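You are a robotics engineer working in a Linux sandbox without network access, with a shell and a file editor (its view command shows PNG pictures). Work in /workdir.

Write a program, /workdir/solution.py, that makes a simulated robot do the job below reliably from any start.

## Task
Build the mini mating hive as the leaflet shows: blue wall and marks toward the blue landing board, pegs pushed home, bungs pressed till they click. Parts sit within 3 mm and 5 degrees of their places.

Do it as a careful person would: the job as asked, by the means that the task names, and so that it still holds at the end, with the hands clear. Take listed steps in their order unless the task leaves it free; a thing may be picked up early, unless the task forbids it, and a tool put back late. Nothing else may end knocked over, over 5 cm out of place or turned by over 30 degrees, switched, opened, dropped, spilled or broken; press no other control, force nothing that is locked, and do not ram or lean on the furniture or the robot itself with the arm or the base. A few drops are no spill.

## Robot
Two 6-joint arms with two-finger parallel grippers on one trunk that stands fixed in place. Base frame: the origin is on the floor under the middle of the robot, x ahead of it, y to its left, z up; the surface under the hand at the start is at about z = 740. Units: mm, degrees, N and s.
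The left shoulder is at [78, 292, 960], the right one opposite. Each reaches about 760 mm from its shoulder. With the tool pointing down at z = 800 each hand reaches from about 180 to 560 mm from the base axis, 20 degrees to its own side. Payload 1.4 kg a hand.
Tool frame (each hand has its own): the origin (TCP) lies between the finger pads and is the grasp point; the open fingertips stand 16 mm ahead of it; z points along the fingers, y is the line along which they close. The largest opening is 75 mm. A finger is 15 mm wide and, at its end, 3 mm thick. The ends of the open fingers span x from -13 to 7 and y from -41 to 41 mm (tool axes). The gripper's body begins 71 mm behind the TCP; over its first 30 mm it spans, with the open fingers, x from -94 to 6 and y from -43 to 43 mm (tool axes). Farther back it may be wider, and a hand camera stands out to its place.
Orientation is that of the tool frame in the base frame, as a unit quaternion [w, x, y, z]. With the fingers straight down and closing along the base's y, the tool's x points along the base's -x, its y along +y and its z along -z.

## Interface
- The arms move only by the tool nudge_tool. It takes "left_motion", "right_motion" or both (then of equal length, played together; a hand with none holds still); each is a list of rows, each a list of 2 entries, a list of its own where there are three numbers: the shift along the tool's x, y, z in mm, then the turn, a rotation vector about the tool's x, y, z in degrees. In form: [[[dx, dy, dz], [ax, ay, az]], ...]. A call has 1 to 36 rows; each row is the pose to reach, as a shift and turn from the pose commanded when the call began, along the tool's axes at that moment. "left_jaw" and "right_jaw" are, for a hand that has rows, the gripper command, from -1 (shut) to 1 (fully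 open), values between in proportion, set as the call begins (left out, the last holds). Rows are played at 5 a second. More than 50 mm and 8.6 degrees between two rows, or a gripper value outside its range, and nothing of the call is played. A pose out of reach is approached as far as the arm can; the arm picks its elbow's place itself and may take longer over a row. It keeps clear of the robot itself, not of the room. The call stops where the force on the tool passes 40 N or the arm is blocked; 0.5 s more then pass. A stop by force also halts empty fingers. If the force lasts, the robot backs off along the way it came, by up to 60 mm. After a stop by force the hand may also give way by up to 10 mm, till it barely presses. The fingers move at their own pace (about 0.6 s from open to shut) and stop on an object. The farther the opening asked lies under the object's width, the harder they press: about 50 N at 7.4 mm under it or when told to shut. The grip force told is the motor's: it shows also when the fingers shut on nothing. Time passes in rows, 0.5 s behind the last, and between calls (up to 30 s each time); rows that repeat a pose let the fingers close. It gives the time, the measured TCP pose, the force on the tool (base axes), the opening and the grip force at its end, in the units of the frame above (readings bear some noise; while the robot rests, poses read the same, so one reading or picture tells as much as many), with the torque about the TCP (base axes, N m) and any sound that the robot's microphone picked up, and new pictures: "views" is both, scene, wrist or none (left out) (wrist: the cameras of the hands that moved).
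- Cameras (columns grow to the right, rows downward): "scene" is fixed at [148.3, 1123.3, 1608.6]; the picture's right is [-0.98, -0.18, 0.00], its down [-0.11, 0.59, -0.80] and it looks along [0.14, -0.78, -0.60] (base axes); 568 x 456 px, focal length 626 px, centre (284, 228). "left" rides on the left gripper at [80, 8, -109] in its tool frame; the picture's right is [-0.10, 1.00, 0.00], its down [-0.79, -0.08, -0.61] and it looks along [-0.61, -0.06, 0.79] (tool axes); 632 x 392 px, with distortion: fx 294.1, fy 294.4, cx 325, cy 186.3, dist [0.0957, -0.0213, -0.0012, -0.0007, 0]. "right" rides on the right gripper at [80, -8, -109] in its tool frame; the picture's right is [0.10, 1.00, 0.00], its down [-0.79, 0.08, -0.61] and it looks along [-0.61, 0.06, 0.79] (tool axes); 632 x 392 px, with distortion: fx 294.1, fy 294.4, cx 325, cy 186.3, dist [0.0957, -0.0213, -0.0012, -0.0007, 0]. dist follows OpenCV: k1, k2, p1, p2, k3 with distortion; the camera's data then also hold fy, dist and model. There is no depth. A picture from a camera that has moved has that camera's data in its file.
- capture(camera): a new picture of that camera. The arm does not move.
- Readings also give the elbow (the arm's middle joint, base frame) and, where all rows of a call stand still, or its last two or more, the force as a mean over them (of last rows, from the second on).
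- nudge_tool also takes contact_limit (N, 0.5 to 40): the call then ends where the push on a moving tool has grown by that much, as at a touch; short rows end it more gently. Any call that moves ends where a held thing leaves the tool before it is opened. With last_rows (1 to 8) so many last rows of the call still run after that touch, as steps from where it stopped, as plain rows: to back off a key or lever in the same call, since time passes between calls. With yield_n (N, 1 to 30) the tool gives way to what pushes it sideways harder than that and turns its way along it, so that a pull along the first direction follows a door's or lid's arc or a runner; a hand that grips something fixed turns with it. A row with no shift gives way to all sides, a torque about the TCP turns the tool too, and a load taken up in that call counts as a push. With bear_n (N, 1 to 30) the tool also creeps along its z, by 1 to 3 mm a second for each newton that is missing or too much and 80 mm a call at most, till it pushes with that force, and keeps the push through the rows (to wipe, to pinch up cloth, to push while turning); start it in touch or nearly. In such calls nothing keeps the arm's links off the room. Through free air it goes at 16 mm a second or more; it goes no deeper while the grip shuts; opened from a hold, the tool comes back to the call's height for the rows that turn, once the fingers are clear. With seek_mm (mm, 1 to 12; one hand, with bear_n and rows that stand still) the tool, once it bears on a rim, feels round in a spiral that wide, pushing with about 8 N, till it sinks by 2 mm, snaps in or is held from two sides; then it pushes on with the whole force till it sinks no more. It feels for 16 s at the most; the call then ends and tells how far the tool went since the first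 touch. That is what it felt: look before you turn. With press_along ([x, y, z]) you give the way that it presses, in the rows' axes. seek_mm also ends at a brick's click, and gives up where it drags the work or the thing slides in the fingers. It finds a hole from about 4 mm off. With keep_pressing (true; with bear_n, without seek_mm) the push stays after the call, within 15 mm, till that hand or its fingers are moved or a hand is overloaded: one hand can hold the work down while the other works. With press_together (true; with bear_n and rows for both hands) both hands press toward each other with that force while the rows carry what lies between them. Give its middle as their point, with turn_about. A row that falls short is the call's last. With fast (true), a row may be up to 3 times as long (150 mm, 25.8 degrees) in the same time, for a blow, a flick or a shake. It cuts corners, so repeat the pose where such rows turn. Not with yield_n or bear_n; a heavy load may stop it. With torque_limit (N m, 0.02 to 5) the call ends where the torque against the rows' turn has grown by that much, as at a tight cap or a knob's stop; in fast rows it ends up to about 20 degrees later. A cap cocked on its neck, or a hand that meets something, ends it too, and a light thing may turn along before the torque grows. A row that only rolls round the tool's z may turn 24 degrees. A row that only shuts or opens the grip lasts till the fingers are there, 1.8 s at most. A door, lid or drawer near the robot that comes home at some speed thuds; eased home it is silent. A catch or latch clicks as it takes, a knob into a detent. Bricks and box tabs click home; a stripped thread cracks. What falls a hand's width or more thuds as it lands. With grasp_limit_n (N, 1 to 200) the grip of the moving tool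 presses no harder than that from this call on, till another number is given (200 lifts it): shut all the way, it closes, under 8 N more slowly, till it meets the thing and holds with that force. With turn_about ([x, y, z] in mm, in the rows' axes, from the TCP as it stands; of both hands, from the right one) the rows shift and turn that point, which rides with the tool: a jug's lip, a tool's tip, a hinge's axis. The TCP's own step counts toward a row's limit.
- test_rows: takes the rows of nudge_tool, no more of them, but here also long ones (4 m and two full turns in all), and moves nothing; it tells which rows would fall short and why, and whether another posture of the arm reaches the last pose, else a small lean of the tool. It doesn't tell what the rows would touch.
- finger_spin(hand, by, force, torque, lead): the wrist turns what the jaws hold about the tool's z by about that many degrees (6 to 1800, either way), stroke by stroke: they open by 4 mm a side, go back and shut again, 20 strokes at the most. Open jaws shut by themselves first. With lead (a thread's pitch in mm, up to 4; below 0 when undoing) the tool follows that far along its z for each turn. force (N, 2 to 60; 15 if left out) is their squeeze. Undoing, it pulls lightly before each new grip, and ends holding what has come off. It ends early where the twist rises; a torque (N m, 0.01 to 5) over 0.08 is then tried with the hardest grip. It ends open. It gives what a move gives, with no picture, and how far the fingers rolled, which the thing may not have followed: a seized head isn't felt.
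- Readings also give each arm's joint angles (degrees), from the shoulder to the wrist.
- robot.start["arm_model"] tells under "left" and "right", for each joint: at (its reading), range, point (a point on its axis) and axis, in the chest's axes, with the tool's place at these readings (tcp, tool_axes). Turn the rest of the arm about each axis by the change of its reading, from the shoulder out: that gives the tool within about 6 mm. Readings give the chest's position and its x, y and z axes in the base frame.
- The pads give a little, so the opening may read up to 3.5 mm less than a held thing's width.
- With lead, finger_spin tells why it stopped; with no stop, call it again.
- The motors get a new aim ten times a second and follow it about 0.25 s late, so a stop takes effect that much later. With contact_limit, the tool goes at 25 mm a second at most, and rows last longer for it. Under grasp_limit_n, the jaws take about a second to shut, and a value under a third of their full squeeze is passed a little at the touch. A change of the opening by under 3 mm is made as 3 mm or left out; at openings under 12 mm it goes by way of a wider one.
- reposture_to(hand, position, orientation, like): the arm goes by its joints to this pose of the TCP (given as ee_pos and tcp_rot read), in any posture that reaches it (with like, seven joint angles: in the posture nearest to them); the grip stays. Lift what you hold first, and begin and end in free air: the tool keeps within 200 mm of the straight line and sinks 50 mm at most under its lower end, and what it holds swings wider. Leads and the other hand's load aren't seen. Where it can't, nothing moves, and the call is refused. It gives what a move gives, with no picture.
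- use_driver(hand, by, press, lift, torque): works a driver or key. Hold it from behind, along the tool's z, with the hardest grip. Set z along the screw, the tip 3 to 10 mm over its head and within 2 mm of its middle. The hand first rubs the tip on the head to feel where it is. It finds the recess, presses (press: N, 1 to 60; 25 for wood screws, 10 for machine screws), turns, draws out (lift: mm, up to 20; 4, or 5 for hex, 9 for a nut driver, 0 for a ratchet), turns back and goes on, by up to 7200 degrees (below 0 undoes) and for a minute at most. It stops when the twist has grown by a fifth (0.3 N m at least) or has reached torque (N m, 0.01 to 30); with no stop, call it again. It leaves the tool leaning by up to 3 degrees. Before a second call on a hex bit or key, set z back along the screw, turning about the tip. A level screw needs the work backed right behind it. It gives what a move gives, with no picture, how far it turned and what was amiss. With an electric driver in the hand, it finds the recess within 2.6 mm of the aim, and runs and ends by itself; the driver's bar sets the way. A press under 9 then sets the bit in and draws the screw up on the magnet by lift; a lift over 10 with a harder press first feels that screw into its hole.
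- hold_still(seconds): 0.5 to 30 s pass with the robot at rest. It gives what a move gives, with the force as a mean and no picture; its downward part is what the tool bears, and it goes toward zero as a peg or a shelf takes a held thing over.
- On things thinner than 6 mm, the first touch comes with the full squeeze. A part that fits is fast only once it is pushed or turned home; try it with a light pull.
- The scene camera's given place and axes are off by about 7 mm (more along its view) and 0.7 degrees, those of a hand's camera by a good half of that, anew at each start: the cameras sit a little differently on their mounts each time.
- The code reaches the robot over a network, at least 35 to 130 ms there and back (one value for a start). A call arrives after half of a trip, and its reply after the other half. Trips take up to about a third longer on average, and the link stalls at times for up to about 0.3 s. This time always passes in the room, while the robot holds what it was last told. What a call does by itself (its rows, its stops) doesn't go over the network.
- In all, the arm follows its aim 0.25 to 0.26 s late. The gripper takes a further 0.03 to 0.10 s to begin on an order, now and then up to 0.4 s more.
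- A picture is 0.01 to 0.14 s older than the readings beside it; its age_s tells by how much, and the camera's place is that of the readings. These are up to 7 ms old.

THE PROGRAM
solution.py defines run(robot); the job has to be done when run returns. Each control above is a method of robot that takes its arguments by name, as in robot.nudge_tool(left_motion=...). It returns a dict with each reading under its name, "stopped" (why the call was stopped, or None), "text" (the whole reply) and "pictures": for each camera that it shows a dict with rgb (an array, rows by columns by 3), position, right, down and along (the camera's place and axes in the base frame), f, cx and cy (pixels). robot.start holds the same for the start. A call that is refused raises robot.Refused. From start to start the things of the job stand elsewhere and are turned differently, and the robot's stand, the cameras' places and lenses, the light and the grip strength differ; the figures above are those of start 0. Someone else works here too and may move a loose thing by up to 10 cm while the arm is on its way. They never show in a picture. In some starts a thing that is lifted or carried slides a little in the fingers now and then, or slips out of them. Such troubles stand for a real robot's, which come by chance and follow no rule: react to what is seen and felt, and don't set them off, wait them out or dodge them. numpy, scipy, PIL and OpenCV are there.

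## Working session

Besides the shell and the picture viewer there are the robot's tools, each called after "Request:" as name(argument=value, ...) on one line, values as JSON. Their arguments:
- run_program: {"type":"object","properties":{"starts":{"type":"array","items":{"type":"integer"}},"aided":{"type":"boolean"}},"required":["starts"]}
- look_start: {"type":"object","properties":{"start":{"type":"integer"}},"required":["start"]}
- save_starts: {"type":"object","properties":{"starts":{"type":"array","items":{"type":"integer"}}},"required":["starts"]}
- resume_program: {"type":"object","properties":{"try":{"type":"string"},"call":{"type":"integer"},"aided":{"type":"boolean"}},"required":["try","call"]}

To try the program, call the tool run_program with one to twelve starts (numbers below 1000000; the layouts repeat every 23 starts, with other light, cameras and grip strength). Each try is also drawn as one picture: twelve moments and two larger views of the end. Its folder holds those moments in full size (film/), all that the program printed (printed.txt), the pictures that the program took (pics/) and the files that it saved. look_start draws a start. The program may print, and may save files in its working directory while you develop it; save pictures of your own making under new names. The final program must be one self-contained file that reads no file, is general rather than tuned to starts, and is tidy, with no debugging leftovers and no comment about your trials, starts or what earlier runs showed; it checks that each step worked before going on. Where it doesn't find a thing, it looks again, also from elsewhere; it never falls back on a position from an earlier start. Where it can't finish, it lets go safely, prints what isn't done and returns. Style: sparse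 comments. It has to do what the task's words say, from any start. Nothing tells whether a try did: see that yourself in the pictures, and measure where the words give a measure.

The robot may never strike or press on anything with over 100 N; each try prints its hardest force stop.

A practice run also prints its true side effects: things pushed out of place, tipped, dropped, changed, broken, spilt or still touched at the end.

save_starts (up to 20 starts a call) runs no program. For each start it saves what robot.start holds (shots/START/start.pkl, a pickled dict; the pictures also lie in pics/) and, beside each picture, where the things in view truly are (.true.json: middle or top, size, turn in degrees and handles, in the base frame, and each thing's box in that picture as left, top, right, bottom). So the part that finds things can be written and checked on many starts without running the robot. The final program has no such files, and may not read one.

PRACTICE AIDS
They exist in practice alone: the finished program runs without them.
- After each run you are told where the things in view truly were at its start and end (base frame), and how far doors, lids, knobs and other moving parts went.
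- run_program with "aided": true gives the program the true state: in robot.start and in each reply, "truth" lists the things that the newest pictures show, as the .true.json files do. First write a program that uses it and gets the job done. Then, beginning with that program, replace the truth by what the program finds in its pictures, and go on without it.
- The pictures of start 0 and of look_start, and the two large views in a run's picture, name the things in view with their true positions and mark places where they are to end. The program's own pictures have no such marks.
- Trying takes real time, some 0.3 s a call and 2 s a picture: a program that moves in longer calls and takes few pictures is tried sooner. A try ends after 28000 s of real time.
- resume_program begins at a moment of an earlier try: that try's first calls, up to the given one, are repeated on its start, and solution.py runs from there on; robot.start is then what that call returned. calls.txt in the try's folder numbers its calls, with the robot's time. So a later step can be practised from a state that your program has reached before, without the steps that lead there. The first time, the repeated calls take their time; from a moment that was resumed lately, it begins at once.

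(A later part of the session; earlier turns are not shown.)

View /workdir/v/s108.png

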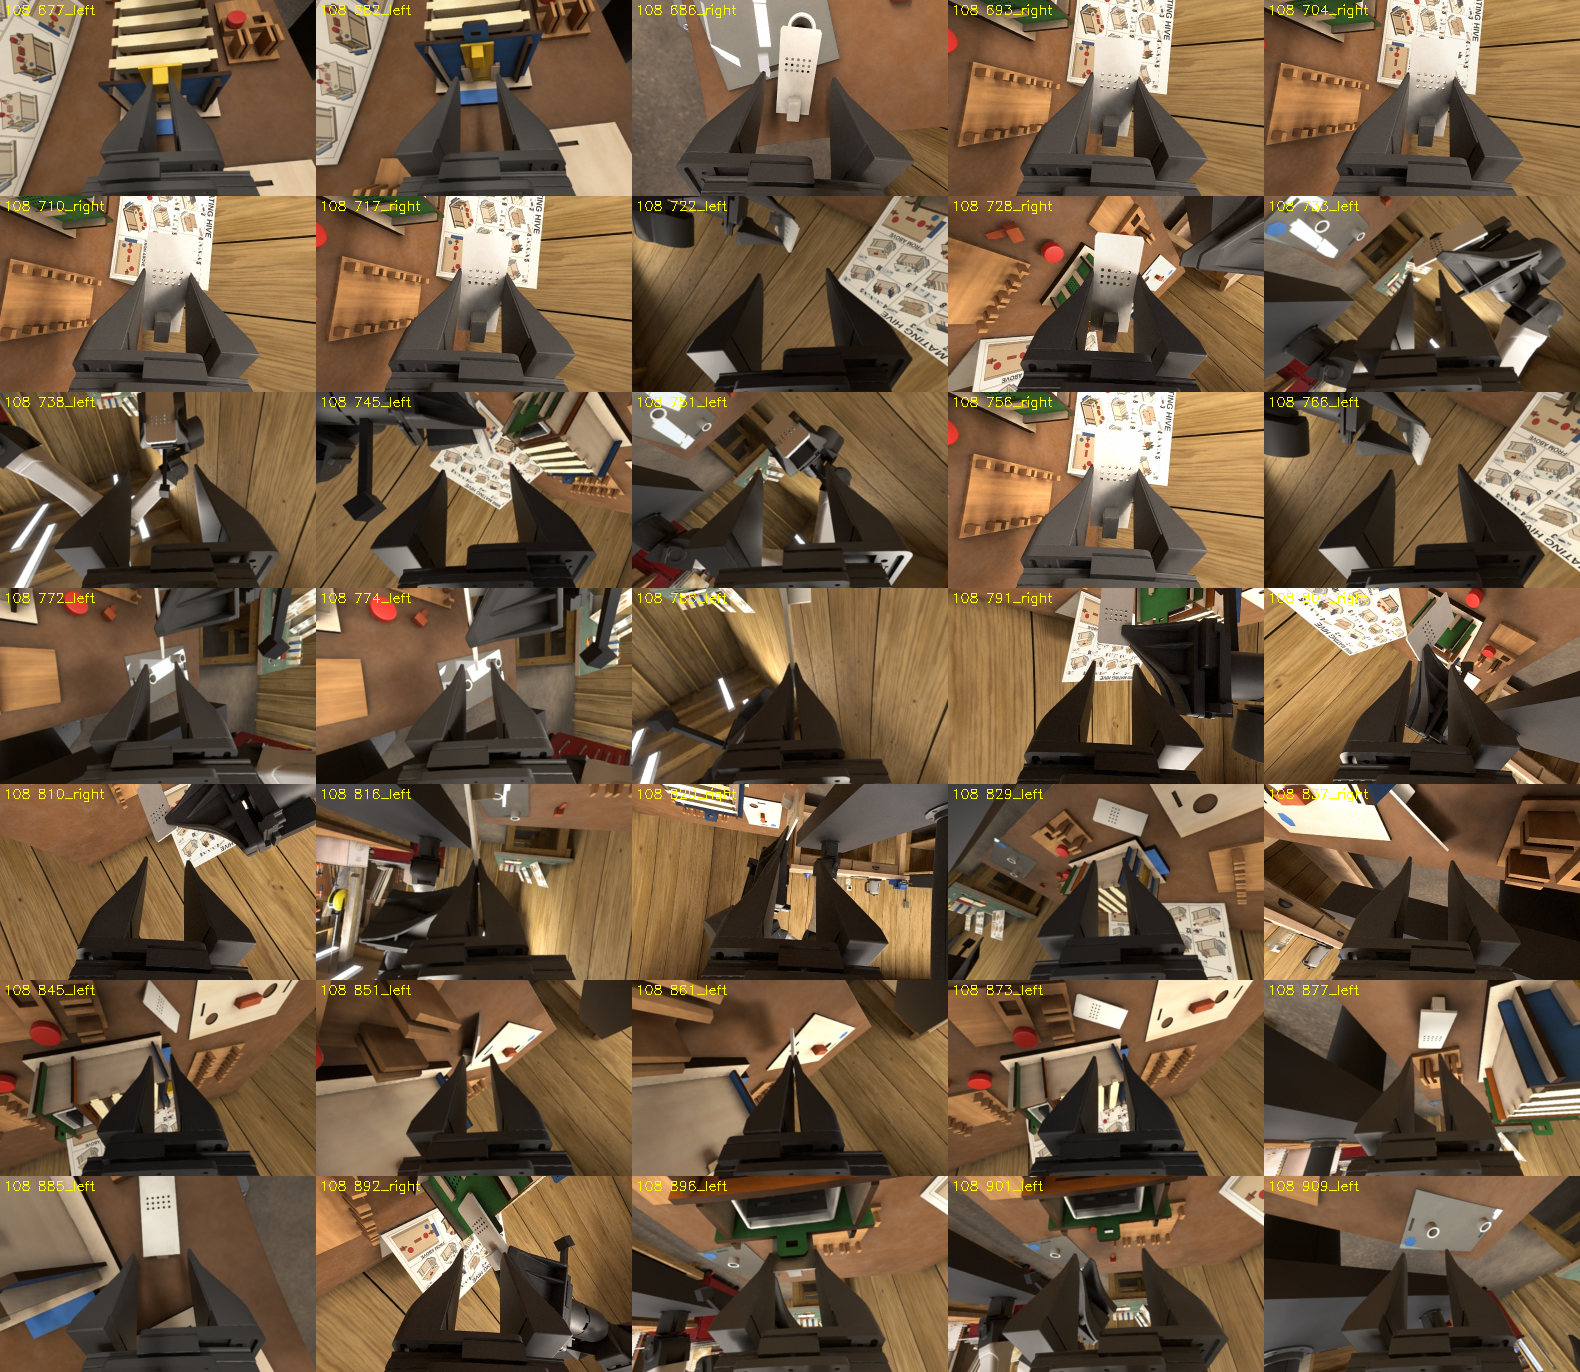

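View /workdir/v/s105.png

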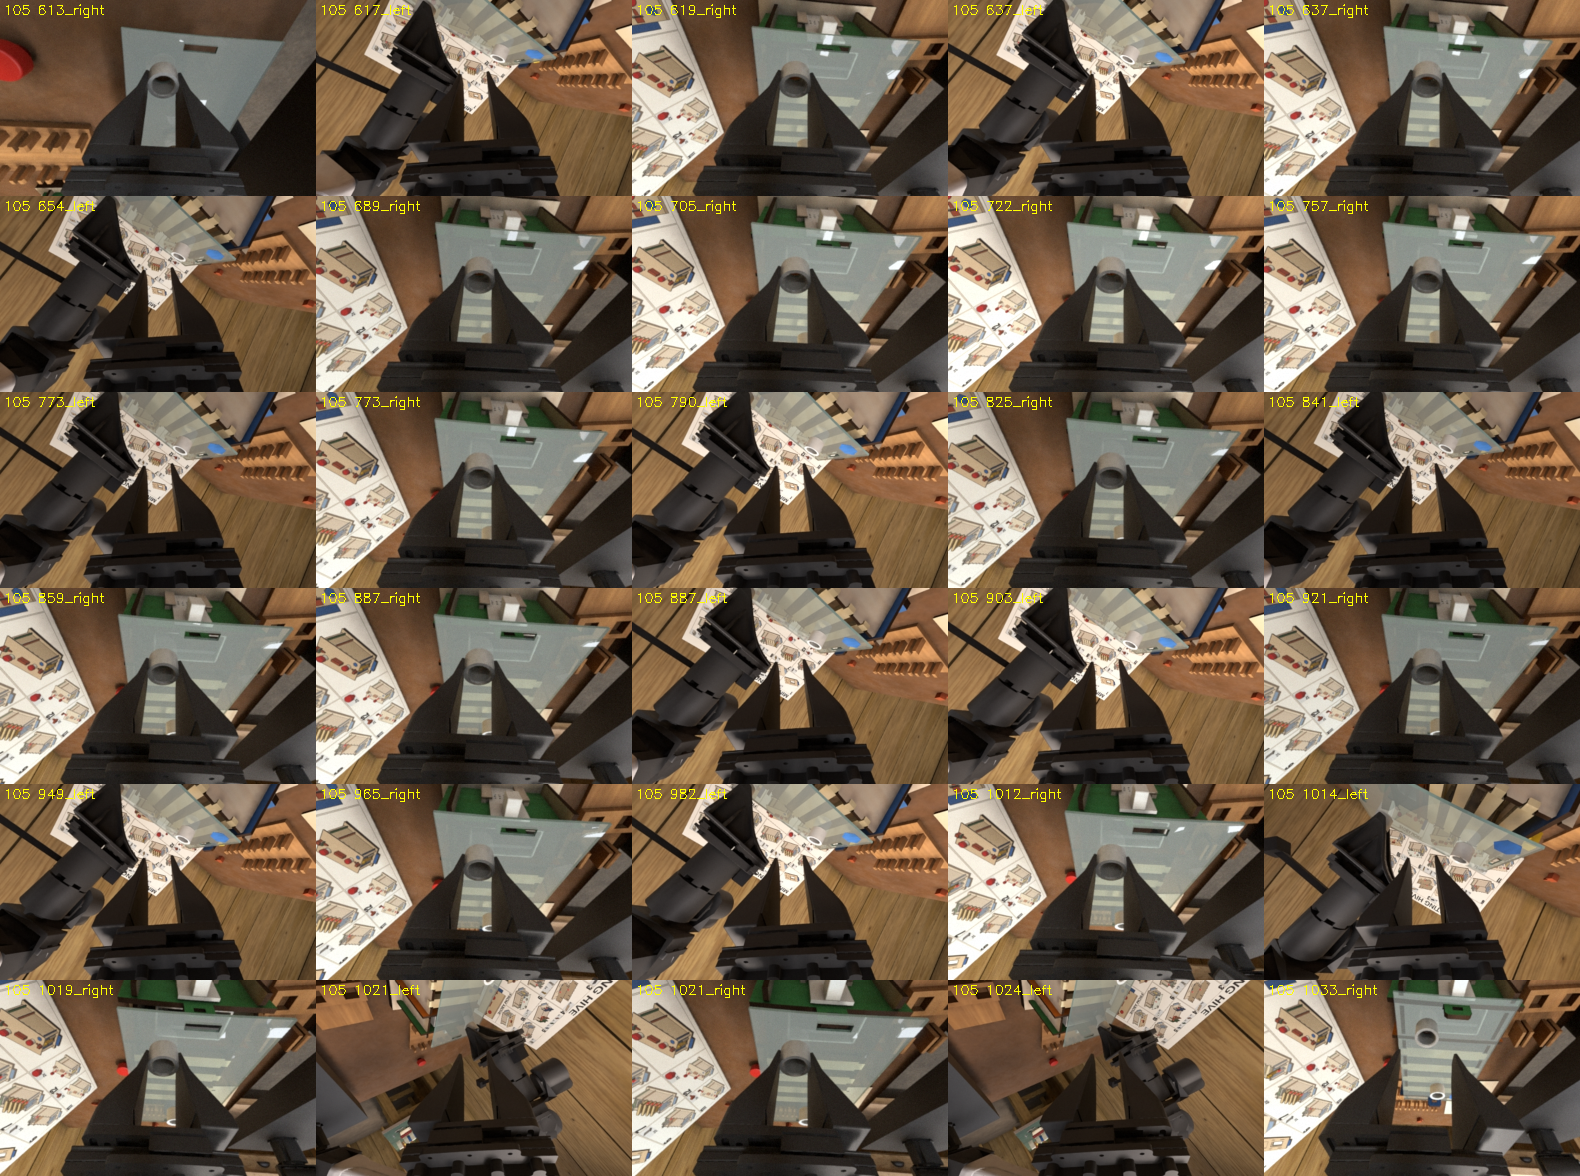

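```bash
cd /workdir && cp -r src src_bak16 && cp final.py final_028.py && cat src/i_site.py
```

```text
# ---------------------------------------------------------------- the table: moving over it and looking at it

def facing(yaw=0, pitch=0, roll=0):
    """A tool orientation: straight down, then raised by pitch toward the heading yaw and rolled about its own axis."""
    return rz(yaw) @ ry(-pitch) @ DOWN @ rz(roll)


# x, y, heading and pitch of the left hand; the right hand takes the mirror images
OVERVIEW = np.array([(380, 120, 0, 0), (460, 120, 90, 0), (260, -60, 30, 0), (370, -30, -25, 18), (260, 240, 30, 0), (260, 360, -30, 0),
                     (420, 480, -60, 0), (460, 480, -90, 0), (460, 360, -60, 0), (500, 240, -120, 0)])
LOOKOUTS = np.array([pose(R=facing(yaw, pitch, roll)) @ backed(distance) for yaw in range(-150, 151, 25) for distance in (85, 130, 185, 250)
                     for pitch, roll in [(0, 0), *itertools.product((25, 50, 70), (-45, 0, 45))]])
PARKED = np.array([-57., 10, 82, 72, 90, 0])


class Site:
    def __init__(self, robot):
        self.robot, self.world = robot, World()
        self.hands = [Hand(self.world, name, robot) for name in ("left", "right")]
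        self.room, self.leaflet, self.floor, self.wall_rack, self.frame_rack, self.small_rack = (Body(self.world, *entry, loose=False) for entry in (
            ("room", room_shape(rect(-800, 2400, -2400, 2400))), ("leaflet", leaflet_shape()), ("floor", floor_shape()),
            ("wall rack", rack_shape(85, 12.5, WALL_PITCH, 5, (38, 52, 4, 10, 43))), ("frame rack", rack_shape(60, 19, FRAME_PITCH, 4, (40, 52, 9, 15, 34))),
            ("small rack", small_rack_shape())))
        self.parts = [Body(self.world, name, shape) for name, shape, count in (
            ("blue wall", end_wall_shape(BLUE), 1), ("green wall", end_wall_shape(GREEN), 1), ("partition", partition_shape(), 1),
            ("long wall", long_wall_shape(), 2), ("frame", frame_shape(), 4), ("lid", lid_shape(), 1), ("cover", cover_shape(), 1),
            ("cup", cup_shape(), 1), ("ladder", ladder_shape(), 1), ("screen", screen_shape(), 1), ("yellow slide", slide_shape(YELLOW), 1),
            ("white slide", slide_shape(WHITE), 1), ("bung", bung_shape(), 2), ("peg", peg_shape(), 2)) for _ in range(count)]
        self.small_parts = self.named("yellow slide", "white slide", "bung", "peg")
        self.bases = [self.floor, self.wall_rack, self.frame_rack, self.small_rack]
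        self.fitted, self.certainty, self.outline, self.samples, self.racked = self.bases + self.parts, {self.floor: 1}, None, {}, {}
        self.room.reset(np.eye(4), np.zeros(6))

    def named(self, *names):
        return [part for part in self.parts if part.name in names]

    def other(self, hand):
        return self.hands[hand is self.hands[0]]

    def obstacles(self, *without):
        return joined([placed(b.T, b.shape.blocks) for b in self.world.bodies if b.known and b not in without and b.parent not in self.hands])

    def travel(self, hand, T, opening=None, corridor=()):
        """Takes a hand to a pose. An empty other hand makes way if it blocks the path, or the corridor to be used next."""
        other, goal = self.other(hand), hand.angles_for(T)
        if not np.isfinite(goal).all():
            raise NoWay("a pose is out of reach")
        widest = max(hand.opening, opening or 0)
        crowded = clearance(hand.boxes(np.array([goal, *corridor]), widest), other.boxes(other.q)).min() < 20
        for make_way in (crowded, True):
            if make_way and not other.load:
                self.park(other)
            if self.move(hand, goal, opening):
                return
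        raise NoWay(f"no free way for the {hand.name} arm")

    def move(self, hand, goal, opening=None):
        other, widest = self.other(hand), max(hand.opening, opening or 0)
        obstacles = joined([self.obstacles(), other.boxes(other.q)])
        path = find_path(hand.side, hand.q, goal, lambda q: arm_room(hand, q, widest, obstacles, load=hand.load))
        if path is not None:
            hand.follow(path, opening)
        return path is not None and norm((hand.q - goal) * MM_PER_DEGREE) < 60

    def park(self, hand):
        if abs(hand.q - PARKED).max() > 4 and not self.move(hand, PARKED):
            raise NoWay(f"the {hand.name} arm cannot make way")

    def photograph(self, *hands):
        reply = self.robot.nudge_tool(views="wrist", **{hand.name + "_motion": [[[0, 0, 0], [0, 0, 0]]] for hand in hands})
        hands[0].take_in(reply)
        return [View(reply["pictures"][hand.name], hand, [h.posture for h in self.hands]) for hand in hands]

    def study(self, views):
        """Refines all that is known. Gives for each body the share of edges found on it and on what it holds, NaN if it did not show."""
        found, shown = collections.Counter(), collections.Counter()
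        for view in views:
            self.world.recall(view)
            for body, (share, count) in self.world.observe(view.arm, view, self.fitted).items():
                for whole in (body, body.parent):
                    found[whole] += share * count
                    shown[whole] += count
        self.world.recall()
        say("   see", "".join(v.arm.name[0] for v in views), " ".join(f"{short(b)}:{found[b] / shown[b] * 100:.0f}/{shown[b]}" for b in self.fitted if shown[b] >= 8))  #dev
        return {body: found[body] / shown[body] if shown[body] >= (12 if body.loose else 50) else np.nan for body in self.fitted}

    def look(self, hands, *suspects, doubt=DOUBTFUL):
        """A suspect that fits the new pictures badly may have moved, and is tried again with more freedom."""
        views = self.photograph(*hands)
        shares = self.study(views)
        for body in suspects:
            if shares[body] < max(doubt, body.least):
                before, last = self.world.snapshot(), body.T
                body.shake(5)
                again = self.study(views)
                if again[body] > max(shares[body] + .08, body.least + min(gap(last, body.T)[0], 12) / 40 * (body.least <= LIKELY)):
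                    say("   shifted", body.name, untwist(inv(before[0][1][self.world.bodies.index(body)]) @ body.local).round(1))  #dev
                    shares = again
                else:
                    self.world.restore(before)
        return shares

    def lookout(self, hands, scenery, seen_from, avoid=(), nearest=0, backdrop=0):
        """The hand and its pose that show most of the first of these (shape, pose), and of so many more, from a new side, keeping off some boxes."""
        centre, best = apply(scenery[0][1], scenery[0][0].centre), (0, None, None)
        obstacles, Ts = joined([self.obstacles(), *avoid]), pose(centre) @ LOOKOUTS[norm(LOOKOUTS[:, :3, 3], axis=1) > nearest]
        for hand in hands:
            q, eyes, view = hand.angles_for(Ts), Ts @ hand.mount(), self.samples[hand]
            toward = eyes[:, :3, 3] - centre
            distance = norm(toward, axis=1)
            novelty = cdist(toward / distance[:, None], [unit(point - centre) for point in seen_from] + [-UP]).min(1).clip(0, 1)
            merit = np.nan_to_num(novelty / (2 + strain(q)) / (900 + norm((q - hand.q) * MM_PER_DEGREE, axis=1)))
            usable = np.flatnonzero(merit)
            usable = usable[clearance(hand.boxes(q[usable]), obstacles) > 25]
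            for k in usable[np.argsort(-(merit / distance * rng.uniform(.6, 1, len(merit)))[usable])[:12]]:
                eye = inv(eyes[k])
                items = [(shape, eye @ T) for n, (shape, T) in enumerate(scenery + [(hand.shape, Ts[k])]) if n <= backdrop or view.may_show(shape, eye @ T)]
                shown, *behind = [len(edges) + 1 for edges in view.edges(items, range(backdrop + 1), eye[:3, 2], 6.)]
                best = max(best, (merit[k] / (1 / shown + 1 / (sum(behind) or np.inf)), hand, Ts[k]), key=lambda entry: entry[0])
        return best[1:]

    def scenery(self, *without):
        return [(b.shape, b.T) for b in self.world.bodies if b.known and b not in without]

    def look_round(self, body, *distances):
        """Pictures from several sides of where something was last known to be, from at least these distances."""
        views, holders = [], [hand for hand in self.hands if hand.load]
        places = [hand.camera()[:3, 3] for hand in holders]
        for nearest in distances:
            hand, T = self.lookout([h for h in self.hands if not h.load], [(body.shape, body.T)] + self.scenery(body) + [(h.shape, h.T) for h in holders],
                                   places, [h.boxes(h.q) for h in holders], nearest)
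            if hand:
                places.append((T @ hand.mount())[:3, 3])
                with contextlib.suppress(NoWay):
                    self.travel(hand, T)
                    views += self.photograph(hand)
        return views

    def look_over(self, scatter=0):
        """Pictures of the whole table; with scatter, from new places."""
        views = []
        for hand in [h for h in self.hands if not h.load]:
            for x, y, yaw, pitch in OVERVIEW + scatter * rng.uniform(-1, 1, OVERVIEW.shape) * [1, 1, 1, 0]:
                T = pose([x, y * hand.side, 965], facing(yaw * hand.side, pitch))
                q = hand.angles_for(T[None])
                if (q < Q_MAX).all() and clearance(hand.boxes(q), self.obstacles())[0] > 15:
                    with contextlib.suppress(NoWay):
                        self.park(self.other(hand))
                        self.travel(hand, T)
                        views += self.photograph(hand)
        return views

    def calibrate(self, view):
        """Ties a hand's camera to the floor of the hive, if the view shows it."""
        world, floor, before = self.world, self.floor, self.world.snapshot()
        found = Finder(world, [view], [floor]).search([(floor.shape, np.eye(4))], np.array([150, -300, 755.]), (800, 500, 755),
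                                                      ON_TABLE @ pose(R=rz(-90)), 8., turn=60)
        for _, T in distinct(found, floor.shape, 3):
            if not floor.known:
                floor.reset(T, LYING * [99, 99, 0, 0, 0, 30])
            world.constrain(adjoint(inv(floor.T)) @ (floor.jacobian() - view.arm.jacobian(True)), untwist(inv(floor.T) @ T), [7, 7, 40, 9, 9, 3])
            if world.observe(view.arm, view, [floor]).get(floor, [0])[0] > .7:
                return True
            world.restore(before)
        return False

    def search(self, body, views, rests=(), around=None, **hints):
        """Looks for a body in these views, all over the table or around a point."""
        built = any(part.parent is self.floor for part in self.parts)
        low = np.r_[np.maximum(self.outline.min(0) - 30, (100, -650)), TABLE_Z + 1]
        high = np.r_[np.minimum(self.outline.max(0), (860, 720)), TABLE_Z + (175 if built or body.shape.radius > 70 else 105)]
        if around is not None:
            low[:2], high[:2] = around[:2] - 115 - body.shape.radius, around[:2] + 115 + body.shape.radius
            high[2] = max(high[2], around[2] + body.shape.radius)
        self.certainty[body] = locate(self.world, body, views, low, high, rests, **hints)
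        body.least = max(LIKELY, self.certainty[body] - .23 if body.loose else 0)
        self.world.recall()
        say("  search", body.name, round(self.certainty[body], 2), around is not None, body.T[:3, 3].round(), rotvec(body.T[:3, :3]).round())  #dev
        return self.certainty[body] > LIKELY

    def survey(self):
        for hand in self.hands:
            self.samples[hand] = View(self.robot.start["pictures"][hand.name])
            self.world.find_fingers(hand, self.samples[hand])
        views = []
        for scatter in (0, 25, 40):
            views += self.look_over(scatter)
            if all(any(self.calibrate(view) for view in self.floor_views(views) if view.arm is hand) for hand in self.hands) and self.find_racks(views):
                return self.take_stock(views)
        raise Trouble("the floor of the hive and the racks were not all found")

    def floor_views(self, views):
        return best_views(self.world, self.floor.T[:3, 3] if self.floor.known else [440, 80, TABLE_Z], views)

    def find_racks(self, views):
        self.study(self.floor_views(views)[:8])
        self.outline = Finder(self.world, views).table_outline()
        self.room.shape = room_shape(self.outline)
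        return all(self.search(rack, views, [ON_TABLE], contents=[(part, pose([0, pitch * k, 10])) for k, part in enumerate(self.named(*names))])
                   for rack, pitch, names in ((self.wall_rack, WALL_PITCH, ("blue wall", "green wall", "partition", "long wall")), (self.frame_rack, FRAME_PITCH, ("frame",))))

    def take_stock(self, views):
        world, self.racked = self.world, {part: (part.parent, part.local) for part in self.parts if part.parent}
        for part in self.named("lid", "cover"):
            self.search(part, views, [ON_TABLE])
        self.study(views)
        found = Finder(world, views).search([(self.leaflet.shape, np.eye(4))], np.array([self.floor.T[0, 3] + 60, -650, 725]), np.array([1000, 720, 830]),
                                            ON_TABLE @ pose(R=rz(-90) @ rx(-33)), 8., turn=25)
        world.restore(winner(trials(world, [(self.leaflet, np.eye(4))], distinct(found, self.leaflet.shape, 4), views, LYING * 3)).state)
        for body in self.named("cup", "ladder", "screen") + [self.small_rack]:
            self.search(body, views, [ON_TABLE])
        for slide, y in zip(self.named("yellow slide", "white slide"), (-20, 26)):
            self.search(slide, views, [rest for rest, _ in slide.shape.rests[:4]], likely=[self.small_rack.T @ pose([0, y, 10], rz(a)) for a in HALF_TURN])
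        for part in self.named("bung", "peg"):
            self.search(part, views)
        for part in self.parts:
            if self.certainty.setdefault(part, 1) < .55:
                self.search(part, views, [ON_TABLE] if part.shape.radius > 55 else [], likely=[part.T])
        self.study(views)

    def find(self, body):
        """Looks for something again: close to where it was, then all over the table."""
        say(" find", body.name)  #dev
        for thing in (body, *self.racked.get(body, ())[:1]):
            thing.shake(3)
        views = self.look_round(body, 180, 180, 0, 0)
        for everywhere in (False, True):
            if everywhere:
                views += self.look_over(25)
            shares = self.study(views)
            for base in self.bases:
                if base is not body and shares[base] < base.least - .1:
                    self.relocate(base, views, everywhere)
            if self.relocate(body, views, everywhere):
                return
        raise Trouble(f"the {body.name} was not found")

    def relocate(self, body, views, everywhere):
        """Finds a body with all that it holds. One that has not moved after all shows faintly, and is trusted on fewer edges."""
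        last, parent, before = body.T, body.parent, self.world.snapshot()
        rests = [pose(last[2, 3] * UP, last[:3, :3])] + [rest for rest, _ in body.shape.rests[:3]] if body.loose else [ON_TABLE]
        rack, slot = self.racked.get(body, (None, None))
        in_rack = [rack.T @ pose([x, 0, 0]) @ slot for x in (0, -6, 6) if rack]
        if not self.search(body, views, rests, None if everywhere else apply(last, body.shape.centre), likely=[last] + in_rack,
                           contents=[(part, part.local) for part in self.parts if part.parent is body]):
            self.world.restore(before)
            return False
        say("  moved by", np.round(difference(body.shape, last, body.T), 1))  #dev
        if max(difference(body.shape, last, body.T)) < 3:
            body.attach(parent)
            body.least = FAINT
        if any(max(difference(body.shape, T, body.T)) < 6 for T in in_rack):
            body.attach(rack)
        return True
```

```bash
cd /workdir && cat dry.py; sed -n 1,10p src/j_route.py; sed -n 25,110p src/j_route.py; cat mk.sh; cat src/t14.py
```

```text
import os,sys;os.environ['OPENBLAS_NUM_THREADS']='1'
exec(open('dev3.py').read())
import glob
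for f in sorted(glob.glob('src/[i-m]_*.py'))+['src/z_log.py']:exec(compile(open(f).read(),f,'exec'))
NAMES='room leaflet floor wall_rack frame_rack small_rack blue green orange long0 long1 frame0 frame1 frame2 frame3 lid cover cup ladder screen yellow white bung0 bung1 peg0 peg1'.split()
class Fake:
    def __init__(s,st):s.start=start(st)
class Refused(Exception):pass
Fake.Refused=Refused
def nudge(self,rows,opening=None,**k):
    DEV['n']+=1;DEV['t']+=.6+.2*len(rows)
    self.assume(self.q,np.zeros(6),self.opening if opening is None else (opening or self.expect));self.posture=(self.q,self.play,self.opening);self.reply={**self.reply,'stopped':None};self.adrift=False;self.clicked=True
def send(self,commands,opening=None):
    if not np.isfinite(commands).all():raise Trouble('a pose is out of reach')
    q=self.link;n=np.linalg.cholesky(self.scatter(q))@rng.normal(size=6)*NOISE;z=self.lead(q,np.zeros(6))[0]
    for c in commands:
        z=self.lead(c,np.zeros(6))[0];b=self.lead(c,np.ones(6))[0]-z;q=np.clip(q,c+n-z-b,c+n-z+b)
    p=self.load
    if p is not None and FIT and FIT[0].part is p:
        self.assume(q,np.zeros(6),self.opening);l=FIT[0].level()
        if l<0 and abs(FIT[0].places(FIT[0].middle)[:2]).max()<40:q=self.angles_for(pose(-l*UP)@self.T)
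    self.command=commands[-1];self.assume(q,np.zeros(6),self.opening);self.nudge(commands,opening)
NOISE=.7;FIT=[];run0=Fitting.run
def run1(s,*a):
    FIT[:]=[s]
    try:return run0(s,*a)
    finally:FIT[:]=[]
Fitting.run=run1
Hand.nudge=nudge;Hand.send=send
class Dry(Builder):
    def photograph(s,*h):DEV['t']+=.7;DEV['pics']=DEV.get('pics',0)+len(h);return []
    def study(s,v):return collections.defaultdict(lambda:.9)
    def search(s,b,*a,**k):b.known=True;s.certainty[b]=1;return True
    def pinch_home(s,peg,seat):
        for h in s.hands:h.expect=20
        return super().pinch_home(peg,seat)
    def grasp(s,hand,part,g):hand.expect=g.width;return super().grasp(hand,part,g)
def dry(st):
    _,T,E,outline=pickle.load(open(f'v/det2_{st}.pkl','rb'));B=Dry(Fake(st));DEV.update(file=None,path=f'v/dry{st}.txt',n=0,t=0,pics=0)
    for h,e in zip(B.hands,E):h.errors=e;h.cached=None;B.samples[h]=View(B.robot.start['pictures'][h.name])
    for b,n in zip(B.world.bodies,NAMES):b.reset(T[n],LOOSE);B.certainty[b]=1
    for b in B.parts:
        if 'wall' in b.name or b.name=='partition':b.attach(B.wall_rack)
        if b.name=='frame':b.attach(B.frame_rack)
    B.outline=outline;B.room.shape=room_shape(B.outline);return B
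if __name__=='__main__':
  for st in map(int,sys.argv[1:]):
    B=dry(st);t=time.time()
    try:B.clear_site()
    except Trouble as e:say('FAIL',e)
    for seat in SEATS:
        try:B.fill(seat)
        except Trouble as e:
            say('FAIL',e);p=next(p for p in B.named(seat.name) if p not in B.seated)
            for h in B.hands:h.carry(None)
            p.reset(B.floor.T@seat.pose,LOOSE,B.floor);B.seated[p]=B.unfilled.pop(0).pose
    out=[]
    for l in open(f'v/dry{st}.txt'):
        w=l.split()[2:]
        if w[0]=='aside':out.append('ASIDE')
        if w[0]=='pick':i=w.index('lean');out.append(f"{w[1][:3]}:{w[i-3][0].upper()}{float(w[i-1]):.0f}"+(f"/{w[i+1]}" if w[i+1]!='0,0' else ''))
        if w[0]=='move' and w[-2]!='seat':out[-1]+='>'+w[-2]
        if w[0]=='TROUBLE':out.append('T('+l.split("('")[-1][4:-3][:28]+')')
        if w[0]=='FAIL':out.append('**FAIL')
    print(st,f"cpu{time.time()-t:.0f} t{DEV['t']:.0f} pics{DEV['pics']}",' '.join(k+(f'x{n}' if n>1 else '') for k,g in itertools.groupby(out) for n in [len(list(g))]),flush=True)

# ---------------------------------------------------------------- choosing how a part gets to its seat

# pose: in the floor's frame; gates: distances from it at which the part can catch; slack: how far it may be off there, along and across the hive;
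# hosts: the parts it fits into; shy, dip: how short and how tilted a snug part lands; way: the way out;
# drops: heights from which it slides home; hover: where it waits, if not on its way out; tilt: its dip across the hive while it is high up;
# bite: how far past a gate it counts as in; sink: how far it may settle when it is let go
Seat = collections.namedtuple("Seat", "name pose gates slack hosts shy dip way drops hover tilt bite sink",
                              defaults=((), (1.5, 1.5), (), (0, 0), (0, 0), UP, (0,), (), 0, 2.5, 3.5))
SIDES, ENDS = ("long wall",), ("blue wall", "green wall")
SQUARE = (0, 0)
SKEWS = [SQUARE] + [(lean * s, turn * s) for lean, turn in ((8, 0), (14, 0), (0, 15), (14, 14), (14, -14), (20, 0), (26, 0), (0, 30), (22, 22), (22, -22), (32, 0))
                    for s in (1, -1)]
Grasp = collections.namedtuple("Grasp", "pose width skew", defaults=(SQUARE,))
Move = collections.namedtuple("Move", "cost grasp kind details", defaults=(np.inf, None, None, None))
DETOUR = 6.


def cheapest(moves):
    return min([Move(), *moves], key=lambda move: move.cost)


def draw(costs, count, replace=False):
    """Indices of cheap entries, with some dearer ones among them."""
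    if replace:
        chance = np.exp(costs.min() - costs)
        return rng.choice(len(costs), count, p=chance / chance.sum())
    return np.argsort(costs + rng.uniform(0, 2, len(costs)))[:min(count, np.isfinite(costs).sum())]


def way_out(shape, T, way, obstacles):
    """The shift that takes a part at this pose clear of its surroundings."""
    shifts = np.arange(20, 160, 5.)[:, None] * way + 15 * UP * (1 - way[2])
    return shifts[np.argmax(clearance(placed(np.array([pose(shift) @ T for shift in shifts]), shape.blocks), obstacles, 12) > 11)]


def hover_shift(shape, base, seat, obstacles):
    return base[:3, :3] @ seat.hover if seat.hover else way_out(shape, base @ seat.pose, base[:3, :3] @ seat.way, obstacles)


@functools.lru_cache(None)
def meeting_poses(hand):
    Ts = np.tile(np.eye(4), (6000, 1, 1))
    Ts[:, :3, 3] = rng.uniform([270, -200, 880], [460, 200, 1010], (len(Ts), 3))
    Ts[:, :3, :3] = Rotation.from_euler("ZYZ", rng.uniform([-130, 80, -180], [130, 180, 180], (len(Ts), 3)), degrees=True).as_matrix()
    return Ts[strain(hand.angles_for(Ts)) < 1.5]


class Planner:
    """Weighs three moves for a held part: to its seat, to the other hand, or down on the table for a new grasp."""

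    def __init__(self, site, part, seat, unfilled):
        self.site, self.part, self.shape, floor = site, part, part.shape, site.floor.T
        self.poses, self.widths, self.costs, _ = grasps_of(part.shape)
        for tried in site.tried[part]:
            unlike = ((inv(tried) @ part.shape.turns[:, None] @ self.poses - np.eye(4)) / [.5, .5, .5, 12]) ** 2
            self.costs = self.costs + 2.5 * np.exp(-unlike.sum((2, 3)).min(0))
        planned = [placed(floor @ s.pose, site.named(s.name)[0].shape.blocks) for s in unfilled]
        self.obstacles = site.obstacles(part)
        self.at_seat = joined([self.obstacles] + planned[:[s is seat for s in unfilled].index(True)])
        self.at_end = joined([self.obstacles] + planned)
        self.endings = list(itertools.product(seat.drops, part.shape.turns))
        self.goals = np.array([floor @ pose(seat.way * drop) @ seat.pose @ turn for drop, turn in self.endings])
        home, tilt = floor @ seat.pose, floor[:3, :3] @ [-seat.tilt, 0, 0]
        self.out = way_between(home, pose(home[:3, 3] + hover_shift(part.shape, floor, seat, self.at_seat), rot(tilt) @ home[:3, :3]))
        self.seating = {hand: self.costs + self.seat_costs(hand, self.poses, self.widths)[0] for hand in site.hands}

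    def seat_costs(self, hand, poses, widths, leeway=0):
        costs, endings = hold_costs(hand, self.goals, poses, widths, self.out, self.at_seat, [[drop / 14] for drop, _ in self.endings], leeway)
        slant, wrist_lever = 1 + poses[:, 2, 2], norm((poses @ [-44, 0, -240, 1])[:, :2], axis=1)
        return costs + {"cup": 6 * slant, "bung": 6 * slant + (wrist_lever / 72) ** 6}.get(self.part.name, 0), endings

    def pick_costs(self, hand, T, obstacles, skew=SQUARE, chosen=slice(None), leeway=0):
        Ts, poses = T @ self.shape.turns, self.poses[chosen]
        costs, turns = hold_costs(hand, Ts, poses @ skewing(skew), skewed_width(self.widths[chosen], skew),
                                  lifting(way_out(self.shape, T, UP, obstacles)[2]), obstacles, skew_costs(self.shape, skew)[chosen], leeway)
        if any(skew) and self.part.parent in self.site.bases[1:]:
            costs += self.binding((Ts[turns] @ poses)[:, :3, :3] @ [skew[0], 0, skew[1]])
        if skew[1]:
            k = np.flatnonzero(np.isfinite(costs))
            twisted = pose(4 * UP) @ Ts[turns[k]] @ poses[k] @ skewing(skew) @ inv(poses[k])
            costs[k[clearance(placed(twisted, self.shape.blocks), obstacles) < -1]] = np.inf
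        return costs, turns

    def binding(self, swings):
        """A cost for swinging the part in its rack. Tipped away from the rack's middle, it would jam and take the rack along."""
        rack = self.part.parent
        outward = self.part.T[:3, 3] - apply(rack.T, rack.shape.weight_centre)
        return DETOUR / 2 + .8 * abs(swings[:, 2]) + np.maximum(np.cross(swings, UP) @ outward, 0) / 25

    def first_move(self, aside=False, leeway=0):
        """The hand and the move that begins with the best grasp on the lying part."""
        best = Move()
        for skew in SKEWS:
            if best.cost < norm(skew) / 5 + 5:
                break
#!/bin/bash
cd /workdir; cat src/a_geom.py src/b_shape.py src/c_parts.py src/d_view.py src/e_world.py src/f_find.py src/g_space.py src/h_hand.py $(ls src/[i-m]_*.py 2>/dev/null) src/z_log.py src/$1.py > solution.py; python3 -m py_compile solution.py

SKIP, CAP = (), 2300
class Cap(Exception): pass
def dev_build(B, failed):
    if len(B.unfilled) == len(SEATS):
        try: B.clear_site()
        except Trouble as e: say("FAIL clear", e); B.stand_clear()
        checkpoint(B)
    while B.unfilled:
        seat = B.unfilled[0]
        if seat.name in SKIP:
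            B.unfilled.pop(0); continue
        try:
            B.fill(seat); say("DONE", seat.name); checkpoint(B)
        except Trouble as e:
            say("FAIL", seat.name, e); failed.append(seat.name)
            if "wall" in seat.name or len(failed) > 2: return
            B.stand_clear()
            if any(h.load for h in B.hands): return
            B.unfilled.pop(0)
    B.stand_clear()
def run(robot):
    B = Builder(Logged(robot)); failed = []
    recover, count = B.recover, collections.Counter()
    def limited(trouble):
        count[len(B.unfilled)] += 1
        if count[len(B.unfilled)] > 7:
            say(" TROUBLE", repr(trouble)); count[len(B.unfilled)] = 0; raise GiveUp
        recover(trouble)
    class GiveUp(Exception): pass
    persist = B.persist
    def persist2(*a):
        try: persist(*a)
        except GiveUp: raise Trouble("gave up")
    B.recover, B.persist = limited, persist2
    try:
        if robot.start["t"] > 5: resume(B)
        else: B.survey(); checkpoint(B)
        dev_build(B, failed)
    except Exception as e:
        say(traceback.format_exc()); print(repr(e))
    print("seated", len(B.seated), "failed", failed, "cpu", round(time.process_time()))
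```

```bash
cd /workdir && grep -n "def difference" -A14 src/*.py | cut -c1-200; cat src/z_log.py; for d in runs/026_start* runs/027_start*; do echo $d $(grep -c DONE $d/dev.txt) $(tail -1 $d/calls.txt) $(ls $d/cp*.pk | sed 's/.*cp//;s/.pk//' | sort -n | tail -1) $(tail -1 $d/printed.txt | cut -c1-50); done
```

```text
src/b_shape.py:117:def difference(shape, home, T, way=UP, allowance=0.):
src/b_shape.py-118-    """How far the middle of a shape is shifted from home, less an allowance along a way, and how far it is turned."""
src/b_shape.py-119-    home = nearest_turn(shape, home, T)
src/b_shape.py-120-    shift, turn = apply(T, shape.centre) - apply(home, shape.centre), rotvec((inv(home) @ T)[:3, :3])
src/b_shape.py-121-    return norm(shift - way * np.clip(shift @ way, 0, allowance)), norm(turn[:2] if len(shape.turns) > 2 else turn)
src/b_shape.py-122-
src/b_shape.py-123-
src/b_shape.py-124-TABLE, DARK = (128, 82, 55), (45, 43, 44)
src/b_shape.py-125-# z, back x, inner y, outer y
src/b_shape.py-126-FINGER = [(16, -5.8, 0, 3.1), (-8.3, -24, 0, 6.8), (-37.2, -50.9, 2, 18.6), (-48.8, -80, 2.5, 23.5), (-62.4, -88, 2.5, 23.6)]
src/b_shape.py-127-
src/b_shape.py-128-
src/b_shape.py-129-def gripper_shape(side, opening):
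src/b_shape.py-130-    shape, half = Shape(outline_only=True), opening / 2
src/b_shape.py-131-    for sign in (1, -1):

import pickle, time, os, traceback
DEV = dict(n=0, t=0., file=None, cpu=time.process_time())


def say(*a):
    if DEV["file"] is None:
        DEV["file"] = open(DEV.get("path", "dev.txt"), "w")
    print(f"{DEV['n']:4d} {DEV['t']:5.0f}", *a, file=DEV["file"], flush=True)


def short(b):
    return "".join(w[:3] for w in b.name.split()[:1]) + (b.name[-4] if "rack" in b.name else "") + str(b.world.bodies.index(b) - 6 if b.name in ("long wall", "frame", "peg", "bung") else "")


class Logged:
    def __init__(self, robot, first=0):
        self.robot, self.file, self.start = robot, open("log.pk", "wb"), robot.start
        DEV["n"] = first
        self.note("start", {}, robot.start)

    def note(self, name, kw, o):
        o = dict(o)
        o["pictures"] = {k: {a: b for a, b in p.items() if a != "rgb"} for k, p in o.get("pictures", {}).items()}
        o.update(n=DEV["n"], call=name, kw=kw)
        DEV["t"] = o.get("t", DEV["t"])
        text = o.get("text", "")
        extra = [l for l in text.split("\n") if l and not l.startswith(("t: ", "stops so far", "left_", "right_", "chest ", "left joints", "right joints"))]
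        if o.get("stopped") or extra and name != "start":
            say("   !!", o.get("stopped"), str(extra)[:300])
        pickle.dump(o, self.file)
        self.file.flush()

    def __getattr__(self, name):
        f = getattr(self.robot, name)
        if name == "Refused":
            return f

        def call(*a, **kw):
            if DEV["t"] > globals().get("CAP", 1e9): raise Cap
            o = f(*a, **kw)
            DEV["n"] += 1
            self.note(name, kw, o)
            return o
        return call


def state_of(B):
    things = B.hands + B.world.bodies
    ix = lambda x: None if x is None else things.index(x)
    return dict(P=B.world.P, n=DEV["n"], outline=B.outline, certainty={ix(k): v for k, v in B.certainty.items()}, unfilled=len(B.unfilled),
                seated={ix(k): v for k, v in B.seated.items()}, samples=[B.samples.get(h) for h in B.hands],
                bodies=[(ix(b.parent), b.local, b.known) for b in B.world.bodies],
                hands=[{**{k: v for k, v in h.__dict__.items() if k not in ("world", "robot", "load", "reply", "cached")}, "load": ix(h.load)} for h in B.hands])


def checkpoint(B):
    pickle.dump({**state_of(B), "samples": [v and v.__dict__ for v in state_of(B)["samples"]]}, open(f"cp{DEV['n']}.pk", "wb"))
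    say("CHECKPOINT", len(SEATS) - len(B.unfilled), "cpu", round(time.process_time() - DEV["cpu"]), "rss", __import__("resource").getrusage(0).ru_maxrss // 1024)


def load_state(B, s):
    things = B.hands + B.world.bodies
    at = lambda k: None if k is None else things[k]
    B.world.P, B.outline = s["P"], s["outline"]
    B.room.shape = room_shape(B.outline)
    B.certainty = {at(k): v for k, v in s["certainty"].items()}
    B.unfilled, B.seated = list(SEATS[len(SEATS) - s["unfilled"]:]), {at(k): v for k, v in s["seated"].items()}
    for b, (p, T, known) in zip(B.world.bodies, s["bodies"]):
        b.parent, b.local, b.known = at(p), T, known
    for h, d, v in zip(B.hands, s["hands"], s["samples"]):
        h.__dict__.update({**d, "load": at(d["load"]), "cached": None})
        B.samples[h] = View.__new__(View)
        B.samples[h].__dict__.update(v)
    DEV["n"] = s["n"]
    B.racked = {p: (p.parent, p.local) for p in B.parts if p.parent in B.bases[1:]}


def resume(B):
    import glob
    q = np.r_[B.hands[0].q, B.hands[1].q]
    best = min(((abs(np.r_[s["hands"][0]["q"], s["hands"][1]["q"]] - q).max(), -int(f.split("/")[-2][:3]), f) for f in glob.glob("/workdir/runs/0[12][0-9]*/cp*.pk") + glob.glob("/workdir/runs/0[3-9]*/cp*.pk") + glob.glob("/workdir/runs/1*/cp*.pk")
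                if int(f.split("/")[-2][:3]) >= 19 for s in [pickle.load(open(f, "rb"))]))
    load_state(B, pickle.load(open(best[2], "rb")))
    say("resumed", best)
runs/026_start24 20 773 1579.0 s nudge_tool 771 seated 20 failed [] cpu 177
runs/026_start26 20 801 1705.2 s nudge_tool 799 seated 20 failed [] cpu 223
runs/026_start29 20 760 1583.6 s nudge_tool 757 seated 20 failed [] cpu 197
runs/026_start30 20 742 1576.6 s nudge_tool 740 seated 20 failed [] cpu 173
runs/026_start31 20 804 1765.2 s nudge_tool 802 seated 20 failed [] cpu 243
runs/026_start34 20 702 1470.2 s nudge_tool 700 seated 20 failed [] cpu 168
runs/026_start35 20 759 1628.2 s nudge_tool 757 seated 20 failed [] cpu 170
runs/026_start38 16 950 2300.4 s nudge_tool 881 seated 15 failed [] cpu 457
runs/026_start39 20 727 1485.8 s nudge_tool 725 seated 20 failed [] cpu 162
runs/026_start40 20 811 1695.2 s nudge_tool 809 seated 20 failed [] cpu 201
runs/026_start42 20 753 1570.8 s nudge_tool 751 seated 20 failed [] cpu 172
runs/026_start45 20 723 1472.9 s nudge_tool 721 seated 20 failed [] cpu 174
runs/027_start23 20 1076 2501.1 s nudge_tool 728 seated 19 failed [] cpu 438
runs/027_start25 20 825 1781.9 s nudge_tool 823 seated 20 failed [] cpu 217
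runs/027_start27 19 935 2055.8 s nudge_tool 933 seated 19 failed ['screen'] cpu 239
runs/027_start28 1 276 772.3 s nudge_tool 89 seated 1 failed ['long wall'] cpu 228
runs/027_start32 15 1062 2502.0 s nudge_tool 923 seated 14 failed ['ladder'] cpu 397
runs/027_start33 20 828 1807.2 s nudge_tool 826 seated 20 failed [] cpu 250
runs/027_start36 19 1085 2500.8 s nudge_tool 1081 seated 18 failed [] cpu 350
runs/027_start37 20 735 1549.5 s nudge_tool 733 seated 20 failed [] cpu 144
runs/027_start41 7 1466 2501.2 s nudge_tool 278 seated 6 failed [] cpu 250
runs/027_start43 20 930 1862.4 s nudge_tool 928 seated 20 failed [] cpu 197
runs/027_start44 20 853 1811.1 s nudge_tool 851 seated 20 failed [] cpu 188
runs/027_start61 20 838 1859.2 s nudge_tool 836 seated 20 failed [] cpu 245
```

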